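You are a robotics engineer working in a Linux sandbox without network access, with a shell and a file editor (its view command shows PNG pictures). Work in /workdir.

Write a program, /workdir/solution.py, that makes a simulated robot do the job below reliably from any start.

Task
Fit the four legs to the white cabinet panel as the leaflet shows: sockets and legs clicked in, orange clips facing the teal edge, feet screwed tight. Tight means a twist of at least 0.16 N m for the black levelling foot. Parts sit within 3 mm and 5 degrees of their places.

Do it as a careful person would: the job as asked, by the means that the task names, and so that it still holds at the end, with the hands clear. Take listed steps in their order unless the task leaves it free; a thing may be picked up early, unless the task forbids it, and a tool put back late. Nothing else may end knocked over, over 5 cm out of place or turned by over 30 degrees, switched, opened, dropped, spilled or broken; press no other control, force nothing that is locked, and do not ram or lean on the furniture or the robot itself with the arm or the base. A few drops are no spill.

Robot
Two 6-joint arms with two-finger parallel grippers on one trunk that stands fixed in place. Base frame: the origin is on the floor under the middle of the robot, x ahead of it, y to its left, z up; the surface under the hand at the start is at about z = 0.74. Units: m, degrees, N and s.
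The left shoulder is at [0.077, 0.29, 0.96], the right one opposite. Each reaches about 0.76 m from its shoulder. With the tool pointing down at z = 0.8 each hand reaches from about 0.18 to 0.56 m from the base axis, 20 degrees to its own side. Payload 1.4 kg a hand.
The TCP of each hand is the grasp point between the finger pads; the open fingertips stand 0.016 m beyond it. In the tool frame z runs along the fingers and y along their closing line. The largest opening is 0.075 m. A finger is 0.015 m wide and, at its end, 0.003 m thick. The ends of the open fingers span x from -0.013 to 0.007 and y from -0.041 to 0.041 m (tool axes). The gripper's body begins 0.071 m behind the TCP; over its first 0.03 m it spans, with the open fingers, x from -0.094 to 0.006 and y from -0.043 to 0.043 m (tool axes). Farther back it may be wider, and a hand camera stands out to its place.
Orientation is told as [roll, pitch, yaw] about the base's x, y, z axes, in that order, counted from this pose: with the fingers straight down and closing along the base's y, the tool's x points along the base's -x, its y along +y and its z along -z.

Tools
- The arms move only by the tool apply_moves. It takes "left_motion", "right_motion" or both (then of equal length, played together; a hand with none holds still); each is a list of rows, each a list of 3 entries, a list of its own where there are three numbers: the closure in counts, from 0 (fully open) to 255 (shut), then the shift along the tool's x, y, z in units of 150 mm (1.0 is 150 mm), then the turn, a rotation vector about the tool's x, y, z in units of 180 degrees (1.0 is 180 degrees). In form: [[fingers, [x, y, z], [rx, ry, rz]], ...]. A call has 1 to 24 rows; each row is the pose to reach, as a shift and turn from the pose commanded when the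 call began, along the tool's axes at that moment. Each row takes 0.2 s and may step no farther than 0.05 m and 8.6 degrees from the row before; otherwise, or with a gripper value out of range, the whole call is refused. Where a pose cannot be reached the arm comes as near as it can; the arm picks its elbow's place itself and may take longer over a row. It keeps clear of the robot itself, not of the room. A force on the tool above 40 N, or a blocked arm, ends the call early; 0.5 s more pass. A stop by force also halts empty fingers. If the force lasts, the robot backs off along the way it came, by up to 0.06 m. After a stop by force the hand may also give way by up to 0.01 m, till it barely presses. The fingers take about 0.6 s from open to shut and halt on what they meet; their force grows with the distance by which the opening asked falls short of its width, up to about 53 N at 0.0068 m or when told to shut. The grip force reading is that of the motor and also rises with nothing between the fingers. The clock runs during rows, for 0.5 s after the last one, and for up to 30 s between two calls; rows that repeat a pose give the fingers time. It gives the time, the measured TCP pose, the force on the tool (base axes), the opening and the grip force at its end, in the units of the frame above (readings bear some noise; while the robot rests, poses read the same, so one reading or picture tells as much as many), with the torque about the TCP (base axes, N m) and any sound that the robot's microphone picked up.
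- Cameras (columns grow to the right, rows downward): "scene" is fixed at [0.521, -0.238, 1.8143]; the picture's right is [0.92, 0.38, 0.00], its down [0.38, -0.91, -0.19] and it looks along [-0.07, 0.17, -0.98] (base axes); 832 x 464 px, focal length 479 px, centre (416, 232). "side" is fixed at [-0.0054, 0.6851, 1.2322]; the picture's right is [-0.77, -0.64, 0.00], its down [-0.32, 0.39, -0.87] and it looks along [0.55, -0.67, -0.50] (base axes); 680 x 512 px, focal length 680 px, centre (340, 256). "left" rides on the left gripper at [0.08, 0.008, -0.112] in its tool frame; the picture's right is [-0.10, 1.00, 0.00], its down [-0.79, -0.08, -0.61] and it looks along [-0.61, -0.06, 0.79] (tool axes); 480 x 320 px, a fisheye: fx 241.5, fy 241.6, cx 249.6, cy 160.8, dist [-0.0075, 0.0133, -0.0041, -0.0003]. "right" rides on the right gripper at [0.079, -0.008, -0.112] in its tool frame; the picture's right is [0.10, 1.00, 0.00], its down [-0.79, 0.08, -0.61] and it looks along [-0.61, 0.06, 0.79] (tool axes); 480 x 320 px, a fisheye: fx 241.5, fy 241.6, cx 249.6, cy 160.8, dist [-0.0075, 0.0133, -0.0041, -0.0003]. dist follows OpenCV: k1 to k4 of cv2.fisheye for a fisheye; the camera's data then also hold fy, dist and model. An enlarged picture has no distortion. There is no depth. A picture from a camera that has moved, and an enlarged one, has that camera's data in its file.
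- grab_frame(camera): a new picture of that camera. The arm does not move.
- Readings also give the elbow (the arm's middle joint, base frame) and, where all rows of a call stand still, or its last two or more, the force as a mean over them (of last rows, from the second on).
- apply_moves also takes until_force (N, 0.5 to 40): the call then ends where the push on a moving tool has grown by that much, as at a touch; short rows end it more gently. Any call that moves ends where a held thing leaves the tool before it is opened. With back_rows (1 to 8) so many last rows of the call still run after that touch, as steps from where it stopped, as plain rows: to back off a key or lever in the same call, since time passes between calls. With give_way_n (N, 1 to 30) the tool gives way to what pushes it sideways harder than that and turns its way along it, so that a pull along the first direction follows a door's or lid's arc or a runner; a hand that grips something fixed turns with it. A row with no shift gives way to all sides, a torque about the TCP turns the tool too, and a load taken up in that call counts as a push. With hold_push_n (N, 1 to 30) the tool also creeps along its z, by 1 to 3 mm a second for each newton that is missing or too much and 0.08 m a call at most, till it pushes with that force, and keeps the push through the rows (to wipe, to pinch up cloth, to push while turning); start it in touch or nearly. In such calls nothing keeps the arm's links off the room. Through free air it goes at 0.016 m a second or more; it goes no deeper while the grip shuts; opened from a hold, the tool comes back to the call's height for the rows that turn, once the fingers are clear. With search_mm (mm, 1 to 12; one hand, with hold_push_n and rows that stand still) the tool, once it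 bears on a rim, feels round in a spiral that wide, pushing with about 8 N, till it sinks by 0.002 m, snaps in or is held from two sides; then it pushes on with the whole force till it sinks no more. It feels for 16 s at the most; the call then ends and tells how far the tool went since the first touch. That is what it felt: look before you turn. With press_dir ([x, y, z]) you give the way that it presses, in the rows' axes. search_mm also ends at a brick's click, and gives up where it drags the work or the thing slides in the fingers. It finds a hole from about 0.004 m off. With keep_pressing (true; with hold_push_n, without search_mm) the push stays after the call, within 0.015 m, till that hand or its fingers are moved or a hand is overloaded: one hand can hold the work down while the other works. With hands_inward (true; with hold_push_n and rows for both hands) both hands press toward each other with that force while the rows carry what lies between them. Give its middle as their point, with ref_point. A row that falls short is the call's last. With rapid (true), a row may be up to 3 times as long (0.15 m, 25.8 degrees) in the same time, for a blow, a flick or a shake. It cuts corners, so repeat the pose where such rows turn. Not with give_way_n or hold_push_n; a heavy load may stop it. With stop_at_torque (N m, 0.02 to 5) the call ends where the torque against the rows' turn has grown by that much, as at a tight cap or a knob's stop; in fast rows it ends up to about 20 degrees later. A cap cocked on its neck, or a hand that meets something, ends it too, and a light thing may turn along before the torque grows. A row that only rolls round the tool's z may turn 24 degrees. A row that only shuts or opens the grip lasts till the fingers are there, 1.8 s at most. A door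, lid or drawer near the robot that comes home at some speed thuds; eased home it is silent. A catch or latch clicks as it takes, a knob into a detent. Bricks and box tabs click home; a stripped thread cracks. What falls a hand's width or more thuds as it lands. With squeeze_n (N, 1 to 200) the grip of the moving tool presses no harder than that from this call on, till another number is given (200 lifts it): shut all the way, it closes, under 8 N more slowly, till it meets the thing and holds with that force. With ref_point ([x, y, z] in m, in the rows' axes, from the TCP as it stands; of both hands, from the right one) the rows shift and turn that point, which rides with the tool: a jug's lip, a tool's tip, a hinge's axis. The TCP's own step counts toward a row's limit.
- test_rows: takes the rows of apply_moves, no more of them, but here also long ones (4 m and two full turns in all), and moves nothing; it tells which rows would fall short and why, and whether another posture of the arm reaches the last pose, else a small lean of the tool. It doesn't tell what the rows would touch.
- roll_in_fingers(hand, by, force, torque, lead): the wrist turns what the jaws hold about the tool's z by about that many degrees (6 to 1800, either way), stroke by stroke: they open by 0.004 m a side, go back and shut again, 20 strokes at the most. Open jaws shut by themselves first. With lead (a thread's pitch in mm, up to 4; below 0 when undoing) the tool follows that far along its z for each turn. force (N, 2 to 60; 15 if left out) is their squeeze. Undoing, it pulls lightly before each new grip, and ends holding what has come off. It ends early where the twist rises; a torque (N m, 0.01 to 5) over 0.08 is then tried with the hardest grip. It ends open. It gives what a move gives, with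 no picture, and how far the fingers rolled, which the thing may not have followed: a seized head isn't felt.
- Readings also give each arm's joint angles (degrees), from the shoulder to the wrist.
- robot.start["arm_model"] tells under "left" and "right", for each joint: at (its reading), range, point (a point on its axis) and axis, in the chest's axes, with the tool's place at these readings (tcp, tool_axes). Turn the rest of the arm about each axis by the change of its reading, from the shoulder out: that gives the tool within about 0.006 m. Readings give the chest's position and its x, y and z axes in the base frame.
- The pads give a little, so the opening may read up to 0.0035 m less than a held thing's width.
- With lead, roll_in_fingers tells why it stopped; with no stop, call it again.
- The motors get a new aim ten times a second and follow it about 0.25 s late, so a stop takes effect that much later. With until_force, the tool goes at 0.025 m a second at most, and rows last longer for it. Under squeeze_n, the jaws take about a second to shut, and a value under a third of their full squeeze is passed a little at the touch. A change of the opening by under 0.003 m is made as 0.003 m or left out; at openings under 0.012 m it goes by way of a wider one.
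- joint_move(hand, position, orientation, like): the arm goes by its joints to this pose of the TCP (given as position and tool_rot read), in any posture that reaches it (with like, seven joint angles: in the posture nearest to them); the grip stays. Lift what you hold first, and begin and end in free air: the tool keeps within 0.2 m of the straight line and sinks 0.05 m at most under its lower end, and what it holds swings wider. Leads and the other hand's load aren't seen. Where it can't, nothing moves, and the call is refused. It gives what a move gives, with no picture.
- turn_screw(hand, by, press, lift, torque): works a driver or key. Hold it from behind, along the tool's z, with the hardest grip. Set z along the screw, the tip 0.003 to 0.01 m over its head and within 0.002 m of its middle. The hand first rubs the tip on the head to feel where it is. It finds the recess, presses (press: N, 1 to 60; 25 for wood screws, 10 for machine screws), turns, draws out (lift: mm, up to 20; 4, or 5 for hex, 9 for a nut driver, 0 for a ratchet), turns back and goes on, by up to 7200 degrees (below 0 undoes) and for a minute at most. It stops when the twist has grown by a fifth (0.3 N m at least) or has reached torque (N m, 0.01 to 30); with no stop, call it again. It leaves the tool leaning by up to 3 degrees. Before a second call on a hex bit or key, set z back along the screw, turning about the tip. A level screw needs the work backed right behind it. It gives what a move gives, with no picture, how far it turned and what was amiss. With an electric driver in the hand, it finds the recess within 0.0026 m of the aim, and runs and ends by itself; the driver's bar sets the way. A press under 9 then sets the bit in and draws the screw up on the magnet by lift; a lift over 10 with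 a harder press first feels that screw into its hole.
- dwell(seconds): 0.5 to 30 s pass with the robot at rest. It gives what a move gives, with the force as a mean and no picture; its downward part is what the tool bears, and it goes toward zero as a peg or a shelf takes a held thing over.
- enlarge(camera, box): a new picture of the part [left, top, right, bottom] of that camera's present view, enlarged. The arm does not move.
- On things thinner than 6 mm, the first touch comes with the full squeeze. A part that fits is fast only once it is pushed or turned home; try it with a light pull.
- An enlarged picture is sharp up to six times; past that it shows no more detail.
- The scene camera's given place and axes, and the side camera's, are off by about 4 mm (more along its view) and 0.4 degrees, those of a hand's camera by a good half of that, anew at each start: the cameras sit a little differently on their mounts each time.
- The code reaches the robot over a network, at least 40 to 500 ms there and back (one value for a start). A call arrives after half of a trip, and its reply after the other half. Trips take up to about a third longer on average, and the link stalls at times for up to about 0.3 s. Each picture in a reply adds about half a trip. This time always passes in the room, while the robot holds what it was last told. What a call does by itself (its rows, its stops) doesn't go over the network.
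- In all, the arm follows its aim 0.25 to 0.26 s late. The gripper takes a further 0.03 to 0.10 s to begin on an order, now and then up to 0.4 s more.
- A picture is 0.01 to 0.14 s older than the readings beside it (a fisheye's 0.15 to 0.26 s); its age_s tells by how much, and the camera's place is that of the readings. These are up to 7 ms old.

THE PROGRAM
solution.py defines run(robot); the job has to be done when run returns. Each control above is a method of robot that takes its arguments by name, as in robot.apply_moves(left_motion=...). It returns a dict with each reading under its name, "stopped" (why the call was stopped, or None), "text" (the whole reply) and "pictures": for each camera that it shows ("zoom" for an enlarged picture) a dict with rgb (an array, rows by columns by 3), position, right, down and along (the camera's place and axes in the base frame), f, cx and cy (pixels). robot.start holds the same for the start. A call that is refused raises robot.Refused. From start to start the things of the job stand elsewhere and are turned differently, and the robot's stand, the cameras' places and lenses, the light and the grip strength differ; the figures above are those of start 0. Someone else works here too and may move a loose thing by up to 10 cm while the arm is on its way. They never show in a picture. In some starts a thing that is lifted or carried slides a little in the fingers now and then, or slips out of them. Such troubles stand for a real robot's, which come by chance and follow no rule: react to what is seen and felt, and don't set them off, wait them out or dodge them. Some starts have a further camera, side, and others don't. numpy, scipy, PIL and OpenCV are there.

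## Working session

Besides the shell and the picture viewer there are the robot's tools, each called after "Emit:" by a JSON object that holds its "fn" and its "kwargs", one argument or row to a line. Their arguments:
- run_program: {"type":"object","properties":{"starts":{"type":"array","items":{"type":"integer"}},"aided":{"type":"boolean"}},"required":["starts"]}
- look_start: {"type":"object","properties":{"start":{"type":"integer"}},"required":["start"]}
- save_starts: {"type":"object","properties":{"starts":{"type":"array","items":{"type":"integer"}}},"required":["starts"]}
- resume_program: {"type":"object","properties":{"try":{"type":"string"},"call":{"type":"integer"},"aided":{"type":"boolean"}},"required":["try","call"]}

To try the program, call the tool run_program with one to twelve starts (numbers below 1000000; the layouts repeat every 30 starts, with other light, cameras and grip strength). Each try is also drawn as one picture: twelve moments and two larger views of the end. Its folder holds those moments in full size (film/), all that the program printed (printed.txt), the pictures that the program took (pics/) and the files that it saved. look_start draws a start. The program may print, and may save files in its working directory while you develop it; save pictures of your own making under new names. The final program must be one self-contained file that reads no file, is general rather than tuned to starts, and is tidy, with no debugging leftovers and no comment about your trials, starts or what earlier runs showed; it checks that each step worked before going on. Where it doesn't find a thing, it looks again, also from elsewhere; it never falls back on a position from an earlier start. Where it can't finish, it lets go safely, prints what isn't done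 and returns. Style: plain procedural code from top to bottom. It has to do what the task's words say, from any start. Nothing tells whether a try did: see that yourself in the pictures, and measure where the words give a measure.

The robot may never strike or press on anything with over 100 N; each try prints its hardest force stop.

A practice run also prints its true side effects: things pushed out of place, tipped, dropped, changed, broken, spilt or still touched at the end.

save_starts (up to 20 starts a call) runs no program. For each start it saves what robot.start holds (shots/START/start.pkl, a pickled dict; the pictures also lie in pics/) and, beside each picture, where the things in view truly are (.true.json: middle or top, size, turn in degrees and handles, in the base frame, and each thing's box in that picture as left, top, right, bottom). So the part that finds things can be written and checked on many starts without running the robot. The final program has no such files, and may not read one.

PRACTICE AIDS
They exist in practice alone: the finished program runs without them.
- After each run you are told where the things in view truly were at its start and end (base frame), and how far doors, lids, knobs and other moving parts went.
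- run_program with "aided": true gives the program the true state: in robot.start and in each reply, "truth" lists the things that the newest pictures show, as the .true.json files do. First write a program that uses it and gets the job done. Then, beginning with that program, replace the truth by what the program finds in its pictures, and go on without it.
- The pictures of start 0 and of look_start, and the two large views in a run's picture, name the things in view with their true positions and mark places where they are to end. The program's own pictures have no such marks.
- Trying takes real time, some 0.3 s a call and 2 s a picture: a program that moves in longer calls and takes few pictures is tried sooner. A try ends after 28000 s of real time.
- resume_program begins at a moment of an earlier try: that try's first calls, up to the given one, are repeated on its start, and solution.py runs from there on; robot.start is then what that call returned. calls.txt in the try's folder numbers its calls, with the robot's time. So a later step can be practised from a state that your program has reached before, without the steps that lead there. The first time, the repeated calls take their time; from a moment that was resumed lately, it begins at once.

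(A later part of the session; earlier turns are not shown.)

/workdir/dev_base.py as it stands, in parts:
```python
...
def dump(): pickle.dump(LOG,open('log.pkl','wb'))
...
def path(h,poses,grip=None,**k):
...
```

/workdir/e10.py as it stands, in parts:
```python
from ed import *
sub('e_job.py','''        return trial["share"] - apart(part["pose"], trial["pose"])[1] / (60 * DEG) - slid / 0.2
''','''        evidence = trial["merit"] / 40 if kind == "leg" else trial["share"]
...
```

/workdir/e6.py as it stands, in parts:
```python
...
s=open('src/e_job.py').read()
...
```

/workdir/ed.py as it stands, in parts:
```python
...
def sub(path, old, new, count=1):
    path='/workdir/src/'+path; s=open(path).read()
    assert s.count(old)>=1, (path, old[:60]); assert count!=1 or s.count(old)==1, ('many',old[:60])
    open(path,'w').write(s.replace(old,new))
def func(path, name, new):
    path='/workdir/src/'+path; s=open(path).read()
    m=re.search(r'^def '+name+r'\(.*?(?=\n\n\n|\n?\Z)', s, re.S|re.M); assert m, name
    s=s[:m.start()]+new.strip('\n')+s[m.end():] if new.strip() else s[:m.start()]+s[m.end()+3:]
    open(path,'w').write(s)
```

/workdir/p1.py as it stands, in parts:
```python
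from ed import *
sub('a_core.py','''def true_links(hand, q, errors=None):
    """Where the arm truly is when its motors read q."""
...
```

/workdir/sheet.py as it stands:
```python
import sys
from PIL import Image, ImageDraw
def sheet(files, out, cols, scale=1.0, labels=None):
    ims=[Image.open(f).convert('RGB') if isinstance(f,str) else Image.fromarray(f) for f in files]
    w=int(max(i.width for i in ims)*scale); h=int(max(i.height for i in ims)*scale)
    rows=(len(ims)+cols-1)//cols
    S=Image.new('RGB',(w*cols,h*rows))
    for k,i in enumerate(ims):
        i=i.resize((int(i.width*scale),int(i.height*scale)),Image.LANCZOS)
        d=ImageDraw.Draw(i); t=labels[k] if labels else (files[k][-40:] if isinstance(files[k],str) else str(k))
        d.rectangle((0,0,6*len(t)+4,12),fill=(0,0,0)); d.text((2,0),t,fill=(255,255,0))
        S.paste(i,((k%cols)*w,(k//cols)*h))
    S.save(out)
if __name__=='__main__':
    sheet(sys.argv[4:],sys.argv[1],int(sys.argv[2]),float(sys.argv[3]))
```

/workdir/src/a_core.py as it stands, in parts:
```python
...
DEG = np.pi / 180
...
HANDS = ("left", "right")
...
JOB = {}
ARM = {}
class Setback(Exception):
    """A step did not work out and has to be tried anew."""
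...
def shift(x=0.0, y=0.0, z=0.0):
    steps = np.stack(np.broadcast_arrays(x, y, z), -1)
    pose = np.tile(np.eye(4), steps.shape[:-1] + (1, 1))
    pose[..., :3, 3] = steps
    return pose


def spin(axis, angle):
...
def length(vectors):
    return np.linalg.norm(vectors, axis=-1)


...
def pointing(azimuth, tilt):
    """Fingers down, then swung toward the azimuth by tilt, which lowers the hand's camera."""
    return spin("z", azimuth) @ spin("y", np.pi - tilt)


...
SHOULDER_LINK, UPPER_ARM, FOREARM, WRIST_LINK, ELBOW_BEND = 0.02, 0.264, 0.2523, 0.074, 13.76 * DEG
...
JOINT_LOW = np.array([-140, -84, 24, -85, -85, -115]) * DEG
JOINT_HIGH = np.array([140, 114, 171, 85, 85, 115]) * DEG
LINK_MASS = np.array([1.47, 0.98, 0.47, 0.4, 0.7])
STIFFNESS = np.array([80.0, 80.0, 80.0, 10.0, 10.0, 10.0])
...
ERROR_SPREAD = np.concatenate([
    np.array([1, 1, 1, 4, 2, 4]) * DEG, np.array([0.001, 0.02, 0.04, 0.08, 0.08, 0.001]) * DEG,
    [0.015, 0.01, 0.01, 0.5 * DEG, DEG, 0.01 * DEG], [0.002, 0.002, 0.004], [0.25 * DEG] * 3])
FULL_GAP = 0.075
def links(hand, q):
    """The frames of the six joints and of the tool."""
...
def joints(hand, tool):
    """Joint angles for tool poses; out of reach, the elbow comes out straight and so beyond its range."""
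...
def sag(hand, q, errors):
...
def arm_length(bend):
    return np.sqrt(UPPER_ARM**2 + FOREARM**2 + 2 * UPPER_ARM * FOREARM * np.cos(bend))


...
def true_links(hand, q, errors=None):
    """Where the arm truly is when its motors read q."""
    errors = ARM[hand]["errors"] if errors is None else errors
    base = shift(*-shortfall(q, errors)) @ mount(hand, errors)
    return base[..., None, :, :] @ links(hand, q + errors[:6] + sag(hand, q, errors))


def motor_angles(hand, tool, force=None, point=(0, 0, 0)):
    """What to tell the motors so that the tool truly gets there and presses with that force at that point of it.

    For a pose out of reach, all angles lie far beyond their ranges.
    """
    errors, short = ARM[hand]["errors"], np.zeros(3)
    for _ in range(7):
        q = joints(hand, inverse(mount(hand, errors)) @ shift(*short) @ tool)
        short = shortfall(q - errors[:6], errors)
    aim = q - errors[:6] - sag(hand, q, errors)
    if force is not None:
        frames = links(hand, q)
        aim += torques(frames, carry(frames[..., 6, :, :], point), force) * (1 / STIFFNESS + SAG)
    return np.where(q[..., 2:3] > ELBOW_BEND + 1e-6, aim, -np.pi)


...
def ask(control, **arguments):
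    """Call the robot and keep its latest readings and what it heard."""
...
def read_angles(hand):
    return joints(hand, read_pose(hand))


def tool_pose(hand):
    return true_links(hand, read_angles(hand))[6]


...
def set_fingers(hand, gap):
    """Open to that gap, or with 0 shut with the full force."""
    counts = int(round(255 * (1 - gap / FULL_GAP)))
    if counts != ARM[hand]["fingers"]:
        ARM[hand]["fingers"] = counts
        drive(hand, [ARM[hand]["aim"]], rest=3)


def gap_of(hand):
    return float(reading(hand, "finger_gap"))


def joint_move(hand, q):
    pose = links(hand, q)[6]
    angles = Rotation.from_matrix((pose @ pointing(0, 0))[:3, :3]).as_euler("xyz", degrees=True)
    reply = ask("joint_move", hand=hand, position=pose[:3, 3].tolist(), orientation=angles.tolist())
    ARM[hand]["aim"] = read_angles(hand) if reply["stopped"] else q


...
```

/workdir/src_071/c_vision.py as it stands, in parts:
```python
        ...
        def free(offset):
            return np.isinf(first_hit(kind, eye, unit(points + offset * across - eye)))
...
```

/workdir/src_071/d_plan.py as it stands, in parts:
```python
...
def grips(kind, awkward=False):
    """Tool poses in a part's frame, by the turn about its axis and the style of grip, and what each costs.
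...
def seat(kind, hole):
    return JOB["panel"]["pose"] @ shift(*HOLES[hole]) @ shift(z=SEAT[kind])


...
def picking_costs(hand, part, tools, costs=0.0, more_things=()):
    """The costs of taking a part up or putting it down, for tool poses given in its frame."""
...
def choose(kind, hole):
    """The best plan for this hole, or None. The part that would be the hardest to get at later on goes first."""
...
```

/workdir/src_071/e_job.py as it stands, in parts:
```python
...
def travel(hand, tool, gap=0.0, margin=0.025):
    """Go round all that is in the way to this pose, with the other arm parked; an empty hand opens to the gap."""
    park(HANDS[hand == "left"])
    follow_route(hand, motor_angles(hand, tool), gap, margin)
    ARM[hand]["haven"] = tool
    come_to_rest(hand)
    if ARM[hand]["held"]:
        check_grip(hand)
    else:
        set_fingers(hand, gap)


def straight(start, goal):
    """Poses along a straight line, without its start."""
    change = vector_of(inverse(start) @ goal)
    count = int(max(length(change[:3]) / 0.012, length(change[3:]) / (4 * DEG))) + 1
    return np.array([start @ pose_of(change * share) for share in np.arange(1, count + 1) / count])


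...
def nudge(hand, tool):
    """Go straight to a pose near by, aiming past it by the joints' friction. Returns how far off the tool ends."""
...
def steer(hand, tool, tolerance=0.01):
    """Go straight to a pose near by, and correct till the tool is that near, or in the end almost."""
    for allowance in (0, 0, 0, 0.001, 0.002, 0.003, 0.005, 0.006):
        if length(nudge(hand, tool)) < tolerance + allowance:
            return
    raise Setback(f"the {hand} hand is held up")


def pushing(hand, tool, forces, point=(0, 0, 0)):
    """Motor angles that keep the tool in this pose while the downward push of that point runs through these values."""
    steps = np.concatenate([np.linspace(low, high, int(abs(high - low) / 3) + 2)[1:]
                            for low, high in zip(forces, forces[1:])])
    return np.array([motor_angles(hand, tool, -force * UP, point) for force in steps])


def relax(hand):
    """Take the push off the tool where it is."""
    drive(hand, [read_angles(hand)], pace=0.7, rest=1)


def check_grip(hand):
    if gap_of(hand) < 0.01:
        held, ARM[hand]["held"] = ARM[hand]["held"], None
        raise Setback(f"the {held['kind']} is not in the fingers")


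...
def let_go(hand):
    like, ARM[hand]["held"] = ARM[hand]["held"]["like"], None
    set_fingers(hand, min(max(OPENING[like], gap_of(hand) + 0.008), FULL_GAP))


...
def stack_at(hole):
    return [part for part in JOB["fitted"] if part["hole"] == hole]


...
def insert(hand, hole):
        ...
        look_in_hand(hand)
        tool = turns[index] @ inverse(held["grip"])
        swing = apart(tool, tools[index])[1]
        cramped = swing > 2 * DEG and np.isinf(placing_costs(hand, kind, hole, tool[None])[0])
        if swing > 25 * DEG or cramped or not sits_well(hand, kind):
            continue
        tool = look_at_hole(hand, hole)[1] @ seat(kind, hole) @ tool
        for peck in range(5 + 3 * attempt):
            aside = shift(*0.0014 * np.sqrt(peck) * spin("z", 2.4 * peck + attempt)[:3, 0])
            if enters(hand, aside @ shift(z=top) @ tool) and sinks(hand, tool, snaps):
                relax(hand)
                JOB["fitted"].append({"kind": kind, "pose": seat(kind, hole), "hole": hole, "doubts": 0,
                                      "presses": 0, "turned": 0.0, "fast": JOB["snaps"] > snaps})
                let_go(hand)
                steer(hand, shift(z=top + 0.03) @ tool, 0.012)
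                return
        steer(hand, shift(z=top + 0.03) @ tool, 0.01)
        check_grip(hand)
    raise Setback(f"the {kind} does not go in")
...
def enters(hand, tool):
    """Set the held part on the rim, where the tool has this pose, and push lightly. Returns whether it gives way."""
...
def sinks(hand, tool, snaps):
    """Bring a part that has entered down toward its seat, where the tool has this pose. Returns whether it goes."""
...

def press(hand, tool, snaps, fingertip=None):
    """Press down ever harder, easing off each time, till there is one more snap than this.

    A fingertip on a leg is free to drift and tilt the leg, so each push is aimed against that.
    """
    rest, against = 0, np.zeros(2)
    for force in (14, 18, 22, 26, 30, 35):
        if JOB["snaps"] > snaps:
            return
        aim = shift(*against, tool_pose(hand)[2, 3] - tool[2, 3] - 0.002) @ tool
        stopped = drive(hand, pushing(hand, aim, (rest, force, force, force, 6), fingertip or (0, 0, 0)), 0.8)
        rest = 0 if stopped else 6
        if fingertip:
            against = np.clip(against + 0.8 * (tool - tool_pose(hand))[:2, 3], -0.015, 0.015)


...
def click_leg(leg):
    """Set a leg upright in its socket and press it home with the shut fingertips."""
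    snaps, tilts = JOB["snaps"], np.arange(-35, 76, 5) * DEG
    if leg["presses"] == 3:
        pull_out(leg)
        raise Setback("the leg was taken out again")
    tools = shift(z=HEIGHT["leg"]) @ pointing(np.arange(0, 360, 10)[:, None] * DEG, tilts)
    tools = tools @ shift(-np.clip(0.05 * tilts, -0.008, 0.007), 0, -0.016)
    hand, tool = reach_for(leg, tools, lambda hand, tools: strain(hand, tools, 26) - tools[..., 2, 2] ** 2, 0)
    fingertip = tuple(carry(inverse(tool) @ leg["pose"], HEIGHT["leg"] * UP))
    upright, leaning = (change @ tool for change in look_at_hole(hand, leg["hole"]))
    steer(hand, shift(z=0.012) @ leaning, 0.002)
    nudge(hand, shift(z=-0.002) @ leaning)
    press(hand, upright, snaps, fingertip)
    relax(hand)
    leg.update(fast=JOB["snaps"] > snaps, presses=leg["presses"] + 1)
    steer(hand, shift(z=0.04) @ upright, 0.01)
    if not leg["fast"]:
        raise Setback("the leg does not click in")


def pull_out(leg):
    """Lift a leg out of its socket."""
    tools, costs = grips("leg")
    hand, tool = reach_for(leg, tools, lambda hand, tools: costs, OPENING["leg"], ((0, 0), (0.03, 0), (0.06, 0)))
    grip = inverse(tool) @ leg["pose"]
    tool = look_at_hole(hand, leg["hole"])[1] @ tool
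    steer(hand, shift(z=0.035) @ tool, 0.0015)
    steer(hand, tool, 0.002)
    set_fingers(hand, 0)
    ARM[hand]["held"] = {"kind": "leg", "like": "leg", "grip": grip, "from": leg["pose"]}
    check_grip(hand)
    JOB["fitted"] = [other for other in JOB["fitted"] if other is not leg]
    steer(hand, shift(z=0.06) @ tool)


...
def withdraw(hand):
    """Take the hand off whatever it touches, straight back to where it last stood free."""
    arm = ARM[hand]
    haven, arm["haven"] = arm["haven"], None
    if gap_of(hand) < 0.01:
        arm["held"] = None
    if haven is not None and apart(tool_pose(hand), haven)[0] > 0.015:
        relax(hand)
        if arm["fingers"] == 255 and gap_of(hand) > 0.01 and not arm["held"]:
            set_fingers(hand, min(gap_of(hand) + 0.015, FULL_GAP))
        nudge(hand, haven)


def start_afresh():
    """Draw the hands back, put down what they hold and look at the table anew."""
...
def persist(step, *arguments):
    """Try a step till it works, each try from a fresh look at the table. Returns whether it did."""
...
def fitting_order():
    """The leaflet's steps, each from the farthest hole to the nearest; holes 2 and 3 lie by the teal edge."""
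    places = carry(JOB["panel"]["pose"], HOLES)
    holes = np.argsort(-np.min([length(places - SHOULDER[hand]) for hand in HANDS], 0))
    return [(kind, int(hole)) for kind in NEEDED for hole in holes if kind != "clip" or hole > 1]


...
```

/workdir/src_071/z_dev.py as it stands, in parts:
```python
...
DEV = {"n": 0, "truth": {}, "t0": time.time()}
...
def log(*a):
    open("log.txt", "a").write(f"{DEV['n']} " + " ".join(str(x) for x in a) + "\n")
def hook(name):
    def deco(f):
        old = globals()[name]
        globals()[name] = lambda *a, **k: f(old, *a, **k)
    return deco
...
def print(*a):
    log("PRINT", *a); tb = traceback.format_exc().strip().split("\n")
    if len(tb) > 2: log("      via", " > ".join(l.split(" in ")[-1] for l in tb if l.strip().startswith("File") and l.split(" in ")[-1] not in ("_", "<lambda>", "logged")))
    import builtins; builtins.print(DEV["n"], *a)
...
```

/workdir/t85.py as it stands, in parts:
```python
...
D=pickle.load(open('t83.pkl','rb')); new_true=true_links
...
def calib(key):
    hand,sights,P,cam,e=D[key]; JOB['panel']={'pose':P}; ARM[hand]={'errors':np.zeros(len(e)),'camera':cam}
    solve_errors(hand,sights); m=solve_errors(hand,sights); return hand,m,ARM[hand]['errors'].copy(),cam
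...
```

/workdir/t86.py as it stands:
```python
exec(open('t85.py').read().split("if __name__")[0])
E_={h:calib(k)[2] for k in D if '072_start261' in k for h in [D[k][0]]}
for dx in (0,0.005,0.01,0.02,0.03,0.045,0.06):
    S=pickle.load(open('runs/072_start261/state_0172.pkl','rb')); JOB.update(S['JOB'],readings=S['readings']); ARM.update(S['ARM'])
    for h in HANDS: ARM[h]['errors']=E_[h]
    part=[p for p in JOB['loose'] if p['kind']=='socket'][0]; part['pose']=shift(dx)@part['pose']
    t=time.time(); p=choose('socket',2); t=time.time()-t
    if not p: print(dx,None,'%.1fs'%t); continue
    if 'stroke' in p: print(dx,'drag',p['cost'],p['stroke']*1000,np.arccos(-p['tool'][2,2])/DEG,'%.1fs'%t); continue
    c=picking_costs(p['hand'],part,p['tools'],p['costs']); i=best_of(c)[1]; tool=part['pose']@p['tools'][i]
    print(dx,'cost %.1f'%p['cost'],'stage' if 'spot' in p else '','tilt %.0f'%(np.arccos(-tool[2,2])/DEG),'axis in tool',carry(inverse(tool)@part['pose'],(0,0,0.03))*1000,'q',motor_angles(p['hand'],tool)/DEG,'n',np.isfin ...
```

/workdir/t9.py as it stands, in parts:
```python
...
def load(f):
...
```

```bash
cd /workdir && sed -i "1s/.*/exec(open('t85.py').read().rsplit('if __name__',1)[0])/" t86.py && python3 t86.py
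```

```text
0 cost 4.7  tilt 59 axis in tool [0.1 0.  8. ] q [-0.3 75.  50.   1.6 -1.1  2.7] n 3 0.2s
0.005 cost 4.9  tilt 59 axis in tool [0.1 0.  8. ] q [-0.3 77.3 45.1  4.1 -1.1  2.7] n 3 0.2s
0.01 cost 5.7  tilt 59 axis in tool [0.1 0.  8. ] q [-0.3 81.5 36.6  8.5 -1.   2.7] n 1 0.2s
0.02 None 10.1s
0.03 None 9.7s
0.045 None 9.2s
0.06 None 9.1s
```

```bash
cd /workdir && cat > p2.py <<'E'
from ed import *
sub('e_job.py','''def pushing(hand, tool, forces, point=(0, 0, 0)):''','''def comes_free(hand, tool):
    """Draw the held part step by step to this pose of the tool. If it is caught, set it back and return False."""
    start = tool_pose(hand)
    for goal in straight(start, tool):
        if all(length(nudge(hand, goal)) > 0.009 for _ in range(3)):
            nudge(hand, start)
            relax(hand)
            return False
    return True


def pushing(hand, tool, forces, point=(0, 0, 0)):''')
sub('e_job.py','''            aside = shift(*0.0014 * np.sqrt(peck) * spin("z", 2.4 * peck + attempt)[:3, 0])
            if enters(hand, aside @ shift(z=top) @ tool) and sinks(hand, tool, snaps):
''','''            rim = shift(*0.0014 * np.sqrt(peck) * spin("z", 2.4 * peck + attempt)[:2, 0], top) @ tool
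            if enters(hand, rim) and sinks(hand, tool, snaps) or stays_in(hand, tool, rim, snaps):
''')
sub('e_job.py','''def press(hand, tool, snaps, fingertip=None):''','''def stays_in(hand, tool, rim, snaps):
    """Whether a part that would not go has slipped in as the push eased off, or is caught on its way."""
    pose = tool_pose(hand)
    depth, rest = rim[2, 3] - pose[2, 3], pose[2, 3] - tool[2, 3]
    if JOB["snaps"] > snaps:
        return True
    return depth > 0.005 and (rest < 0.006 or not comes_free(hand, shift(z=depth) @ pose))


def press(hand, tool, snaps, fingertip=None):''')
sub('e_job.py','''        pull_out(leg)
        raise Setback("the leg was taken out again")
''','''        pull_out(leg)
        return
''')
sub('e_job.py','''    """Lift a leg out of its socket."""''','''    """Lift a leg out of its socket, to put it in anew. One that holds against the pull is fast after all."""''')
sub('e_job.py','''    check_grip(hand)
    JOB["fitted"] = [other for other in JOB["fitted"] if other is not leg]
    steer(hand, shift(z=0.06) @ tool)
''','''    check_grip(hand)
    if comes_free(hand, shift(z=0.06) @ tool):
        JOB["fitted"] = [other for other in JOB["fitted"] if other is not leg]
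        raise Setback("the leg was taken out again")
    leg["fast"] = True
    let_go(hand)
    steer(hand, shift(z=0.06) @ tool)
''')
sub('e_job.py','''    """Take the hand off whatever it touches, straight back to where it last stood free."""''','''    """Take the hand straight back to where it last stood free. A part that is caught stays behind."""''')
sub('e_job.py','''            set_fingers(hand, min(gap_of(hand) + 0.015, FULL_GAP))
        nudge(hand, haven)
''','''            set_fingers(hand, min(gap_of(hand) + 0.015, FULL_GAP))
        if arm["held"] and not comes_free(hand, haven):
            let_go(hand)
        nudge(hand, haven)
''')
E
PYTHONPATH=. python3 p2.py
cat >> src/z_dev.py <<'E'
@hook("stays_in")
def _(old, hand, tool, rim, snaps):
    d = (tool_pose(hand)[:3, 3] - rim[:3, 3]) * 1000; r = old(hand, tool, rim, snaps); log("  stays_in", r, d); return r
@hook("comes_free")
def _(old, hand, tool):
    r = old(hand, tool); log("  comes_free", r, (tool_pose(hand)[:3, 3] - tool[:3, 3]) * 1000); return r
E
cat > x_260.py <<'E'
def script():
    r = JOB["robot"]; JOB["readings"] = r.start; h = "right"
    joint_move(h, read_angles(h))
    tool = tool_pose(h)
    def panel():
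        p = ask("grab_frame", camera="scene"); print([(t["centre"], t.get("tilt"), t["yaw"]) for t in p["truth"] if "panel" in t["name"]])
    print("in", stays_in(h, tool, shift(z=0.023) @ tool, JOB["snaps"]))
    print("caught", stays_in(h, shift(z=-0.008) @ tool, shift(z=0.015) @ tool, JOB["snaps"])); panel()
    ARM[h]["haven"] = shift(z=0.053) @ tool
    withdraw(h); print("held", ARM[h]["held"]); panel()
    JOB["fitted"].append({"kind": "leg", "pose": seat("leg", 1), "hole": 1, "doubts": 0, "presses": 3, "turned": 0.0, "fast": False})
    print(persist(fit_part, "leg", 1), JOB["fitted"][-1]["fast"]); panel()
DEV.update(resume="/workdir/runs/072_start260/z_0240_hole.pkl", script=script, verbose=1)
E
./mk.sh "$(cat x_260.py)"
```

```text
2397 solution.py
```

Emit:
{"fn": "resume_program", "kwargs": {
  "try": "071_start260",
  "call": 293,
  "aided": true
}}

```text
start 260: the program ran to its end; ended at 584 s after 41 calls; force stops 0; side effects: none; picture: runs/078_start260/film.png
truly, at the start (base frame, m): white cabinet panel middle [0.462, 0.03, 0.749], turned -91.0 degrees; orange plinth clip middle [0.67, 0.338, 0.748], turned -129.0 degrees; orange plinth clip middle [0.575, -0.326, 0.748], turned 45.0 degrees; black leg socket middle [0.274, 0.253, 0.76], turned 154.0 degrees; grey cabinet leg middle [0.481, 0.382, 0.756], turned -170.0 degrees; black levelling foot middle [0.282, -0.085, 0.757], turned 56.0 degrees; black leg socket middle [0.689, -0.245, 0.76], turned 6.0 degrees; grey cabinet leg middle [0.295, -0.206, 0.756], turned -69.0 degrees; black levelling foot middle [0.417, -0.316, 0.757], turned 6.0 degrees; black leg socket middle [0.575, 0.351, 0.76], turned 85.0 degrees; grey cabinet leg middle [0.407, 0.344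, 0.756], turned -168.0 degrees; black levelling foot middle [0.29, 0.356, 0.757], turned 69.0 degrees; black leg socket middle [0.602, -0.197, 0.76], turned -176.0 degrees; grey cabinet leg middle [0.491, -0.289, 0.79], turned -85.0 degrees; black levelling foot middle [0.316, -0.309, 0.757], turned -133.0 degrees; socket rack middle [0.485, 0.237, 0.748], turned -90.0 degrees
truly, at the end (base frame, m): white cabinet panel middle [0.456, 0.027, 0.749], turned -93.0 degrees; orange plinth clip middle [0.67, 0.338, 0.748], turned -129.0 degrees; orange plinth clip middle [0.575, -0.326, 0.748], turned 45.0 degrees; black leg socket middle [0.528, -0.083, 0.766], turned 151.0 degrees; grey cabinet leg middle [0.481, 0.382, 0.756], turned -170.0 degrees; black levelling foot middle [0.282, -0.085, 0.757], turned 56.0 degrees; black leg socket middle [0.378, -0.074, 0.766], turned 107.0 degrees; grey cabinet leg middle [0.295, -0.206, 0.756], turned -69.0 degrees; black levelling foot middle [0.417, -0.316, 0.757], turned 6.0 degrees; black leg socket middle [0.539, 0.127, 0.766], turned 56.0 degrees; grey cabinet leg middle [0.407, 0.344, 0.756], turned -168.0 degrees; black levelling foot middle [0.29, 0.356, 0.757], turned 69.0 degrees; black leg socket middle [0.39, 0.135, 0.766], turned 171.0 degrees; grey cabinet leg middle [0.528, -0.083, 0.813], turned -86.0 degrees; black levelling foot middle [0.316, -0.309, 0.757], turned -133.0 degrees; socket rack middle [0.492, -0.2, 0.748], turned -100.0 degrees
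241 in True
247 caught True
248 [([0.459, 0.028, 0.749], 0, -92.0)]
258 held None
259 [([0.457, 0.025, 0.749], 0, -93.0)]
280 True True
281 [([0.456, 0.027, 0.749], 0, -93.0)]
```

```bash
cd /workdir && cat > t87.py <<'E'
import sys,os
os.environ['OMP_NUM_THREADS']='1'; os.environ['OPENBLAS_NUM_THREADS']='1'
exec(open('offl.py').read())
new_short=shortfall
def old_short(q,e): return np.zeros(3)
def desc(p): return 'none' if not p else '%s%.1f'%('drag' if 'stroke' in p else 'stage' if 'spot' in p else '',p['cost'])
runs=sorted(glob.glob('runs/063_*')+glob.glob('runs/058_*')+glob.glob('runs/052_*')+glob.glob('runs/056_*'))[int(sys.argv[1])::2]
for run in runs:
    out=[];seen=set();t0=time.time()
    for f in sorted(glob.glob(run+'/s_*.pkl'))[1:]:
        T,S=pickle.load(open(f,'rb')); JOB.update(S['JOB'],readings=S['readings']); ARM.update(S['ARM']); JOB['setbacks']=0
        todo=[(k,h) for k,h in fitting_order() if not any(p['kind']==k for p in stack_at(h))]
        if not todo or todo[0] in seen or todo[0][0]=='foot' and len(seen)>10: continue
        seen.add(todo[0]); r=[]; c=[]
        for shortfall in (old_short,new_short):
            JOB['chance']=np.random.default_rng(1); p=choose(*todo[0]); r.append(desc(p)); c.append(p['cost'] if p else 99)
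        if abs(c[0]-c[1])>0.4 or c[1]==99: out.append('%s%d %s>%s'%(todo[0][0][0],todo[0][1],*r))
    print(run[5:],int(run.split('start')[1])%30,len(seen),'%ds'%(time.time()-t0),[int(ARM[h]['errors'][12]*1000) for h in HANDS],' | '.join(out),flush=True)
E
(timeout 560 python3 t87.py 0 > t87_0.txt 2>&1 &); timeout 560 python3 t87.py 1 > t87_1.txt 2>&1; sleep 5; cat t87_0.txt t87_1.txt | sort
```

```text
052_start202 22 11 54s [2, 25] 
052_start203 23 11 33s [-12, 10] 
052_start204 24 11 35s [-22, 4] l2 5.1>7.1 | c2 2.6>3.1
052_start207 27 11 25s [5, -4] 
052_start208 28 11 29s [-26, 0] l1 stage6.4>stage9.2 | c2 4.4>5.5
052_start209 29 11 27s [-2, 12] 
052_start217 7 8 47s [6, 2] l3 none>none
052_start220 10 11 25s [-6, -9] 
056_start204 24 2 2s [-22, 4] l2 5.2>6.8 | l3 5.4>7.0
058_start210 0 11 37s [-22, 8] c2 drag16.0>drag20.2 | c3 6.6>drag13.6
058_start211 1 11 47s [7, 13] 
058_start212 2 11 22s [-23, 3] 
058_start213 3 11 39s [11, 4] 
058_start214 4 11 25s [-7, 1] 
058_start215 5 11 52s [-19, -5] l1 stage6.0>stage6.6 | l3 stage10.6>stage11.5
058_start216 6 11 22s [-7, -5] 
058_start218 8 11 54s [-2, 7] c2 7.6>8.4
058_start219 9 11 46s [-14, 23] 
058_start221 11 11 27s [-10, 0] 
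058_start233 23 11 28s [-13, 21] s2 3.0>5.0
058_start247 7 8 109s [-3, -10] 
063_start222 12 11 27s [11, 0] 
063_start224 14 11 38s [-8, 3] 
063_start226 16 11 28s [14, -1] 
063_start228 18 11 30s [7, -15] 
063_start230 20 11 36s [9, -9] 
063_start232 22 11 50s [-5, 17] 
```

```bash
cd /workdir && cat t87_0.txt t87_1.txt | sort | tail -9 | grep -c . ; cat > t88.py <<'E'
exec(open('t85.py').read().rsplit('if __name__',1)[0])
old_ls=least_squares
def least_squares(*a,**k):
    global R; R=old_ls(*a,**k); return R
A=[]
for k in D:
    h,m,e,cam=calib(k); sd=np.sqrt(np.diag(np.linalg.inv(R.jac.T@R.jac)))*ERROR_SPREAD
    A.append(e)
    print(k[5:17],h,'min q3',np.sort([s[0][2]/DEG for s in D[k][1]])[:3].round(),'c',e[12:15]*1000,'sd',sd[12:15]*1000,'d',e[:6]/DEG)
A=np.array(A); X=A[:,:6]/DEG
for j in range(3):
    w,*_=np.linalg.lstsq(X,A[:,12+j]*1000,rcond=None); print('c',j,w,'resid',(A[:,12+j]*1000-X@w).std(),'of',A[:,12+j].std()*1000)
E
python3 t88.py
```

```text
9
063_start222 left min q3 [60. 61. 68.] c [11.   8.5 -4.1] sd [0.8 0.6 1.9] d [ 0.6 -0.4  0.   3.3  1.5 -3.8]
063_start222 right min q3 [66. 73. 90.] c [ 1.  -0.5 -3.8] sd [0.8 0.8 2.3] d [-0.7 -0.1 -0.8  1.4 -3.5  1. ]
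063_start223 left min q3 [38. 39. 56.] c [-3.6 -1.2 -1.9] sd [1.3 1.5 2.2] d [ 0.1  0.3 -0.7 -1.3  0.9  1.4]
063_start223 right min q3 [71. 79. 86.] c [18.6 -1.  -1.4] sd [0.8 0.8 2.2] d [ 1.1 -1.1  0.4  2.7  2.8  0.1]
063_start224 left min q3 [58. 75. 78.] c [-8.8  8.5  1. ] sd [0.8 0.8 1.6] d [-0.4  0.4  0.1 -2.4 -0.9 -5.1]
063_start224 right min q3 [49. 69. 71.] c [ 3.4  3.5 -0.4] sd [1.  0.9 2.3] d [-0.   0.3 -0.4  1.8  0.   1.6]
063_start225 left min q3 [66. 68. 76.] c [ 7.  -2.3 -0.9] sd [1.  0.9 1.8] d [-1.   0.8 -0.1  0.9 -2.3 -1.6]
063_start225 right min q3 [64. 67. 81.] c [ 0.8 -2.1  2.2] sd [0.9 0.9 2.1] d [-0.3  0.2  1.  -1.4 -0.6 -2.8]
063_start226 left min q3 [68. 70. 74.] c [15.   4.5 -0.2] sd [1.  1.  1.9] d [ 0.1  0.2 -0.3  1.1  0.7 -0.3]
063_start226 right min q3 [39. 59. 63.] c [-1.3  4.2  0.7] sd [1.3 1.  2.5] d [-0.1 -0.4 -0.3 -1.7  0.8  3.3]
063_start227 left min q3 [67. 84. 86.] c [12.7 -0.  -4.2] sd [0.9 0.8 2. ] d [0.  0.2 0.5 1.8 0.7 2.2]
063_start227 right min q3 [62. 66. 72.] c [ 1.2  1.5 -2. ] sd [1.1 0.9 1.9] d [-0.7 -0.2 -0.2  0.2 -1.6 -0.9]
063_start228 left min q3 [62. 71. 76.] c [ 7.5  5.8 -4.3] sd [0.9 0.8 2. ] d [-0.5 -0.5  0.1  4.9 -0.6 -3.3]
063_start228 right min q3 [32. 46. 64.] c [-13.5   6.6   4.2] sd [1.  1.  1.6] d [ 0.2  0.2  0.6 -0.5  1.1 -2.5]
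063_start229 left min q3 [52. 60. 67.] c [-9.1  5.  -2.2] sd [0.7 0.7 1.8] d [ 0.3  0.3 -0.3 -1.6  0.7 -1.6]
063_start229 right min q3 [60. 67. 88.] c [ 4.9  3.3 -2.6] sd [0.7 0.7 1.8] d [ 0.2 -0.2 -0.5  1.2  0.4  1.3]
063_start230 left min q3 [63. 65. 76.] c [ 9.3 -0.7  3.4] sd [0.9 0.8 1.8] d [ 0.7  0.6  0.3  1.5  3.5 -0.1]
063_start230 right min q3 [52. 67. 72.] c [-9.1 -4.   2.7] sd [1.  0.9 1.6] d [-0.6  0.6  0.1 -2.1 -0.9 -3.6]
063_start231 left min q3 [69. 69. 72.] c [-8.2  1.7 -2.8] sd [1.  1.  1.7] d [-0.4  0.1 -0.6 -3.3 -0.6 -1.1]
063_start231 right min q3 [64. 75. 78.] c [-17.5   6.3  -0.2] sd [1.  0.9 2. ] d [-0.2  0.  -0.6 -5.5  0.7 -3.3]
063_start232 left min q3 [48. 50. 60.] c [-5.6 -0.9 -0.2] sd [1.1 1.1 1.8] d [ 0.3  1.  -0.2 -0.8  1.9  3.7]
063_start232 right min q3 [63. 72. 74.] c [17.8  0.4 -0.6] sd [1.2 1.1 2.3] d [-0.   0.6  0.8  3.9 -0.1 -3.1]
063_start277 left min q3 [74. 81. 83.] c [-6.8  2.1 -3.3] sd [0.7 0.6 1.5] d [-0.2  0.2 -0.8  1.3 -0.3 -0.6]
063_start277 right min q3 [59. 85. 87.] c [-12.    4.7   1.2] sd [0.8 0.6 1.9] d [ 0.2  0.1  0.5 -1.6  0.2 -4.6]
072_start260 left min q3 [63. 63. 76.] c [10.6 -3.8  2. ] sd [0.8 0.8 1.9] d [ 0.4  0.3  0.5  1.4  3.5 -0.1]
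072_start260 right min q3 [62. 72. 88.] c [-8.7 -6.1  1.8] sd [1.  1.  1.9] d [-0.6  0.4  0.7 -2.2 -0.8 -3. ]
072_start261 left min q3 [55. 69. 73.] c [-12.7   8.6  -0.3] sd [0.8 0.8 1.7] d [-0.5  0.4 -0.6 -3.7 -0.6 -1.2]
072_start261 right min q3 [59. 60. 78.] c [-22.9  11.5  -2.6] sd [0.9 0.9 1.6] d [-0.4 -0.7 -0.7 -5.1  0.4 -3.1]
c 0 [-3.9 -1.   3.6  3.3  1.4  0.8] resid 5.004456210075944 of 10.840640437113029
c 1 [-0.2 -1.6 -5.5  0.1  1.  -1.2] resid 3.2074245416093703 of 4.3099419477093965
c 2 [ 1.4  1.3  3.  -0.5 -0.2  0.2] resid 1.5271775377818044 of 2.340129623927014
```

```bash
cd /workdir && cat > t89.py <<'E'
exec(open('t85.py').read().rsplit('if __name__',1)[0])
rows=[]
for k in D:
    h,m,e,cam=calib(k); S=pickle.load(open(sorted(glob.glob(os.path.dirname(k)+'/s_*.pkl'))[0],'rb'))[1]
    rows.append((h,e,np.array(S['off']),D[k][2][:3,3]))
pickle.dump(rows,open('t89.pkl','wb'))
print('off sd',np.std([r[2] for r in rows],0)*1000)
def pred(h,e,p):
    s=1 if h=='left' else -1
    q=joints(h,shift(p[0],s*p[1],p[2])@pointing(0,p[3]))
    return -(links(h,q+e[:6]+p[4]*sag(h,q,e))[6]-links(h,q)[6])[:3,3]*p[5]
def res(p): return np.array([(e[12:15]-off-pred(h,e,p))[:2] for h,e,off,P in rows]).ravel()*1000
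r=old=least_squares(res,[0.35,0.15,0.9,0,0,1],x_scale=[.1,.1,.1,.3,1,.3]); print(r.x.round(3).tolist(),res(r.x).reshape(-1,2).std(0),res(r.x).reshape(-1,2).mean(0), 'raw',np.std([(e[12:14]-off[:2]) for h,e,off,P in rows],0)*1000)
for (h,e,off,P),d in zip(rows,res(r.x).reshape(-1,2)): print(h,e[12:14]*1000,off[:2]*1000,d)
E
python3 t89.py; cat >> t86.py <<'E'
for sb in (3,6,8):
  for dx in (0.012,0.016,0.02,0.025,0.03):
    S=pickle.load(open('runs/072_start261/state_0172.pkl','rb')); JOB.update(S['JOB'],readings=S['readings'],setbacks=sb); ARM.update(S['ARM'])
    for h in HANDS: ARM[h]['errors']=E_[h]
    part=[p for p in JOB['loose'] if p['kind']=='socket'][0]; part['pose']=shift(dx)@part['pose']
    tools,c=grips('socket',True); c=picking_costs('right',part,tools,c); print(sb,dx,round(c.min(),1),end=' | ')
  print()
E
python3 t86.py | tail -3
```

```text
off sd 0.0
3 0.012 3.2 | 3 0.016 inf | 3 0.02 inf | 3 0.025 inf | 3 0.03 inf | 
6 0.012 3.2 | 6 0.016 inf | 6 0.02 inf | 6 0.025 inf | 6 0.03 inf | 
8 0.012 3.2 | 8 0.016 12.9 | 8 0.02 13.2 | 8 0.025 14.3 | 8 0.03 inf | Traceback (most recent call last):
  File "/workdir/t89.py", line 13, in <module>
    r=old=least_squares(res,[0.35,0.15,0.9,0,0,1],x_scale=[.1,.1,.1,.3,1,.3]); print(r.x.round(3).tolist(),res(r.x).reshape(-1,2).std(0),res(r.x).reshape(-1,2).mean(0), 'raw',np.std([(e[12:14]-off[:2]) for h,e,off,P in rows],0)*1000)
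                                                                                                                                                                                                 ~~~^^^^
IndexError: too many indices for array: array is 0-dimensional, but 1 were indexed
```

```bash
cd /workdir && sed -i "s#'/s_\*.pkl'))\[0\]#'/s_*.pkl'))[1]#" t89.py && python3 t89.py
```

```text
off sd [5.9 4.8 0. ]
[0.469, 0.291, 0.937, 0.386, 0.531, 1.019] [1.3 0.8] [-0.   0.1] raw [12.   2.8]
left [11.   8.5] [-4.3  5.4] [-0.5 -0. ]
right [ 1.  -0.5] [-4.3  5.4] [ 0.6 -0.2]
left [-3.6 -1.2] [ 3.1 -1.8] [ 0.4 -0.2]
right [18.6 -1. ] [ 3.1 -1.8] [ 0.4 -0.4]
left [-8.8  8.5] [-2.5  4.5] [ 1.1 -0.6]
right [3.4 3.5] [-2.5  4.5] [-1.3 -0.2]
left [ 7.  -2.3] [-0.2 -5.2] [1.2 1.2]
right [ 0.8 -2.1] [-0.2 -5.2] [-0.2  0.7]
left [15.   4.5] [8.6 2. ] [1.4 0.8]
right [-1.3  4.2] [8.6 2. ] [-2.7  1.7]
left [12.7 -0. ] [1.2 0.7] [-0.3 -0.7]
right [1.2 1.5] [1.2 0.7] [-0.9 -0.3]
left [7.5 5.8] [-15.2   2.2] [-0.1 -0.1]
right [-13.5   6.6] [-15.2   2.2] [-1.1  0.9]
left [-9.1  5. ] [-0.9  4.7] [-1.7 -1.1]
right [4.9 3.3] [-0.9  4.7] [0.7 0. ]
left [ 9.3 -0.7] [-2.2 -6.7] [1.4 1. ]
right [-9.1 -4. ] [-2.2 -6.7] [-0.7 -1.5]
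left [-8.2  1.7] [ 6.6 -0.2] [ 0.6 -1. ]
right [-17.5   6.3] [ 6.6 -0.2] [0.4 0.9]
left [-5.6 -0.9] [-2.9 -3.3] [-0.7  1.7]
right [17.8  0.4] [-2.9 -3.3] [-2.3  0.9]
left [-6.8  2.1] [-10.7   2.3] [-0.2 -1.2]
right [-12.    4.7] [-10.7   2.3] [ 1.5 -0. ]
left [10.6 -3.8] [ -2.8 -11.3] [ 2.5 -0.1]
right [-8.7 -6.1] [ -2.8 -11.3] [-1.6  1. ]
left [-12.7   8.6] [1.7 5.1] [ 1.9 -0.2]
right [-22.9  11.5] [1.7 5.1] [-0.9  0.3]
```

```bash
cd /workdir && cat > t90.py <<'E'
exec(open('offl.py').read())
rows=pickle.load(open('t89.pkl','rb'))
def pred(h,e,p):
    q=np.array([0,*p,0,0])*DEG
    return -(links(h,q+e[:6])[6]-links(h,q)[6])[:3,3]
def res(p): return np.array([(e[12:15]-off-pred(h,e,p))[:2] for h,e,off,P in rows]).ravel()*1000
r=least_squares(res,[25,75,55]); print(r.x,res(r.x).reshape(-1,2).std(0),res(r.x).reshape(-1,2).mean(0),links('left',np.array([0,*r.x,0,0])*DEG)[6][:3,3])
for p in ([20,80,55],[25,80,55],[20,85,50],[20,90,45],[15,90,50]): print(p,res(np.array(p,float)).reshape(-1,2).std(0))
print([ (round(pred(h,e,r.x)[2]*1000,1),round(e[14]*1000,1)) for h,e,off,P in rows])
E
python3 t90.py
```

```text
[22.9897 93.6018 40.9613] [1.4033 0.8583] [1.6726 0.1111] [0.4802 0.3    0.9081]
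[20, 80, 55] [1.6452 0.8648]
[25, 80, 55] [1.4273 0.8669]
[20, 85, 50] [1.5198 0.8659]
[20, 90, 45] [1.4417 0.8631]
[15, 90, 50] [1.5376 0.8376]
[(np.float64(-0.2), np.float64(-4.1)), (np.float64(-4.0), np.float64(-3.8)), (np.float64(-3.0), np.float64(-1.9)), (np.float64(-3.7), np.float64(-1.4)), (np.float64(1.1), np.float64(1.0)), (np.float64(1.2), np.float64(-0.4)), (np.float64(5.9), np.float64(-0.9)), (np.float64(5.2), np.float64(2.2)), (np.float64(0.8), np.float64(-0.2)), (np.float64(-5.9), np.float64(0.7)), (np.float64(5.6), np.float64(-4.2)), (np.float64(-2.5), np.float64(-2.0)), (np.float64(0.6), np.float64(-4.3)), (np.float64(4.1), np.float64(4.2)), (np.float64(-0.5), np.float64(-2.2)), (np.float64(-2.9), np.float64(-2.6)), (np.float64(6.8), np.float64(3.4)), (np.float64(2.7), np.float64(2.7)), (np.float64(-6.2), np.float64(-2.8)), (np.float64(-9.2), np.float64(-0.2)), (np.float64(5.1), np.float64(-0.2)), (np.float64(10.9), np.float64(-0.6)), (np.float64(-1.6), np.float64(-3.3)), (np.float64(1.9), np.float64(1.2)), (np.float64(6.0), np.float64(2.0)), (np.float64(4.3), np.float64(1.8)), (np.float64(-3.9), np.float64(-0.3)), (np.float64(-15.2), np.float64(-2.6))]
```

```bash
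cd /workdir && cat > p3.py <<'E'
from ed import *
func('a_core.py','shortfall','''def shortfall(hand, q, errors):
    """How far the arm falls short, as x, y, z.

    The joints make up for the shift that their zeros cause in a middle posture, but less so as the elbow straightens.
    """
    read, true = links(hand, MIDDLE_POSTURE + np.outer((0, 1), errors[:6]))[:, 6, :3, 3]
    bend = np.maximum(q[..., 2], JOINT_LOW[2]) - ELBOW_BEND
    outward = (spin("z", q[..., 0]) @ spin("y", q[..., 1] + bend / 2))[..., :3, 2]
    wanted, lever = outward @ (read - true), UPPER_ARM * FOREARM * np.sin(bend) / arm_length(bend)
    gained = arm_length(bend - wanted * lever / (lever**2 + 0.012**2)) - arm_length(bend)
    return np.moveaxis(outward, -1, 0) * (wanted - gained)
''')
sub('a_core.py','shift(*-shortfall(q, errors))','shift(*-shortfall(hand, q, errors))')
sub('a_core.py','shortfall(q - errors[:6], errors)','shortfall(hand, q - errors[:6], errors)')
sub('a_core.py','LINK_MASS =','MIDDLE_POSTURE = np.array([0, 23, 93, 41, 0, 0]) * DEG\nLINK_MASS =')
E
PYTHONPATH=. python3 p3.py && sed -n '/^def arm_length/,/^# -----.*talking/p' src/a_core.py && python3 t85.py && python3 t86.py | head -5
```

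```text
def arm_length(bend):
    return np.sqrt(UPPER_ARM**2 + FOREARM**2 + 2 * UPPER_ARM * FOREARM * np.cos(bend))


def shortfall(hand, q, errors):
    """How far the arm falls short, as x, y, z.

    The joints make up for the shift that their zeros cause in a middle posture, but less so as the elbow straightens.
    """
    read, true = links(hand, MIDDLE_POSTURE + np.outer((0, 1), errors[:6]))[:, 6, :3, 3]
    bend = np.maximum(q[..., 2], JOINT_LOW[2]) - ELBOW_BEND
    outward = (spin("z", q[..., 0]) @ spin("y", q[..., 1] + bend / 2))[..., :3, 2]
    wanted, lever = outward @ (read - true), UPPER_ARM * FOREARM * np.sin(bend) / arm_length(bend)
    gained = arm_length(bend - wanted * lever / (lever**2 + 0.012**2)) - arm_length(bend)
    return np.moveaxis(outward, -1, 0) * (wanted - gained)


def true_links(hand, q, errors=None):
    """Where the arm truly is when its motors read q."""
    errors = ARM[hand]["errors"] if errors is None else errors
    base = shift(*-shortfall(hand, q, errors)) @ mount(hand, errors)
    return base[..., None, :, :] @ links(hand, q + errors[:6] + sag(hand, q, errors))


def motor_angles(hand, tool, force=None, point=(0, 0, 0)):
    """What to tell the motors so that the tool truly gets there and presses with that force at that point of it.

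    For a pose out of reach, all angles lie far beyond their ranges.
    """
    errors, short = ARM[hand]["errors"], np.zeros(3)
    for _ in range(7):
        q = joints(hand, inverse(mount(hand, errors)) @ shift(*short) @ tool)
        short = shortfall(hand, q - errors[:6], errors)
    aim = q - errors[:6] - sag(hand, q, errors)
    if force is not None:
        frames = links(hand, q)
        aim += torques(frames, carry(frames[..., 6, :, :], point), force) * (1 / STIFFNESS + SAG)
    return np.where(q[..., 2:3] > ELBOW_BEND + 1e-6, aim, -np.pi)


# ---------------------------------------------------------------- talking to the robot
old 169 cal 0.943 mean [-0.28, 0.01, 0.46] sd [1.78, 1.48, 1.48] far 47 [-0.16, -0.03, 0.15] [2.11, 1.69, 1.6]
new 169 cal 0.933 mean [-0.61, 0.04, 0.7] sd [1.73, 1.43, 1.48] far 47 [-0.82, 0.07, 0.45] [1.73, 1.56, 1.67]
[[ 730.8  732.9  732.3  732.1  732.2  732.1  730.7  730.4  728.2  724.6]
 [-297.4 -300.3 -300.1 -298.2 -300.4 -298.  -300.1 -298.5 -299.5 -297.9]
 [ 764.   763.5  763.9  763.5  763.5  763.6  763.7  763.5  763.6  763.5]]
('runs/072_start261', 'right') [-22.   11.3  -0.5]
  x [690. 694. 698. 702. 706. 710. 714.] 
  q3 [61.1 58.6 56.  53.2 50.  46.1 40.7] 
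  miss [ 0.   0.   0.  -0.  -0.  -0.1 -0.3] [1 1 1 1 1 1 1 0 0 0 0 0 0 0 0 0 0 0 0 0 0 0 0]
('runs/063_start223', 'right') [18.4 -1.  -2. ]
  x [690. 694. 698. 702. 706. 710. 714. 718. 722. 726. 730. 734. 738. 742. 746. 750. 754. 758. 762.] 
  q3 [80.2 78.6 76.9 75.2 73.4 71.6 69.7 67.8 65.8 63.8 61.6 59.3 57.  54.4 51.7 48.8 45.5 41.6 36.5] 
  miss [-0.1 -0.1 -0.1 -0.1 -0.1 -0.1 -0.1 -0.1 -0.1 -0.1 -0.1 -0.1 -0.1 -0.1 -0.1 -0.1 -0.2 -0.2 -0.3] [1 1 1 1 1 1 1 1 1 1 1 1 1 1 1 1 1 1 1 0 0 0 0]
('runs/063_start225', 'right') [ 0.7 -2.   2.6]
  x [690. 694. 698. 702. 706. 710. 714. 718. 722. 726. 730. 734. 738. 742. 746. 750. 754.] 
  q3 [72.2 70.4 68.5 66.6 64.6 62.6 60.4 58.2 55.9 53.4 50.8 48.1 45.1 41.8 38.1 33.8 28.5] 
  miss [-0.1 -0.1 -0.1 -0.1 -0.1 -0.1 -0.1 -0.1 -0.1 -0.1 -0.1 -0.1 -0.1 -0.1 -0.1 -0.1 -0.1] [1 1 1 1 1 1 1 1 1 1 1 1 1 1 1 1 1 0 0 0 0 0 0]
0 cost 4.7  tilt 59 axis in tool [0.1 0.  8. ] q [-0.4 75.2 49.9  1.7 -1.   2.7] n 3 0.3s
0.005 cost 4.9  tilt 59 axis in tool [0.1 0.  8. ] q [-0.4 77.5 45.   4.2 -1.   2.7] n 3 0.3s
0.01 cost 5.8  tilt 59 axis in tool [0.1 0.  8. ] q [-0.4 82.  35.7  9.  -1.   2.7] n 1 0.3s
0.02 None 9.3s
0.03 None 8.8s
```

```bash
cd /workdir && cat mk.sh && ./mk.sh final && wc solution.py && awk 'length>120' solution.py | wc -l && ls runs | tail -5
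```

```text
#!/bin/bash
# mk.sh [python lines]: dev build;  mk.sh final: plain build
cd /workdir
if [ "$1" = final ]; then cat src/[a-y]_*.py > solution.py; else cat src/[a-z]_*.py > solution.py; echo "$1" >> solution.py; fi
python -c "import ast;ast.parse(open('solution.py').read())" && wc -l solution.py
2207 solution.py
  2207  13522 105375 solution.py
0
074_start260
075_start260
076_start261
077_start261
078_start260
```

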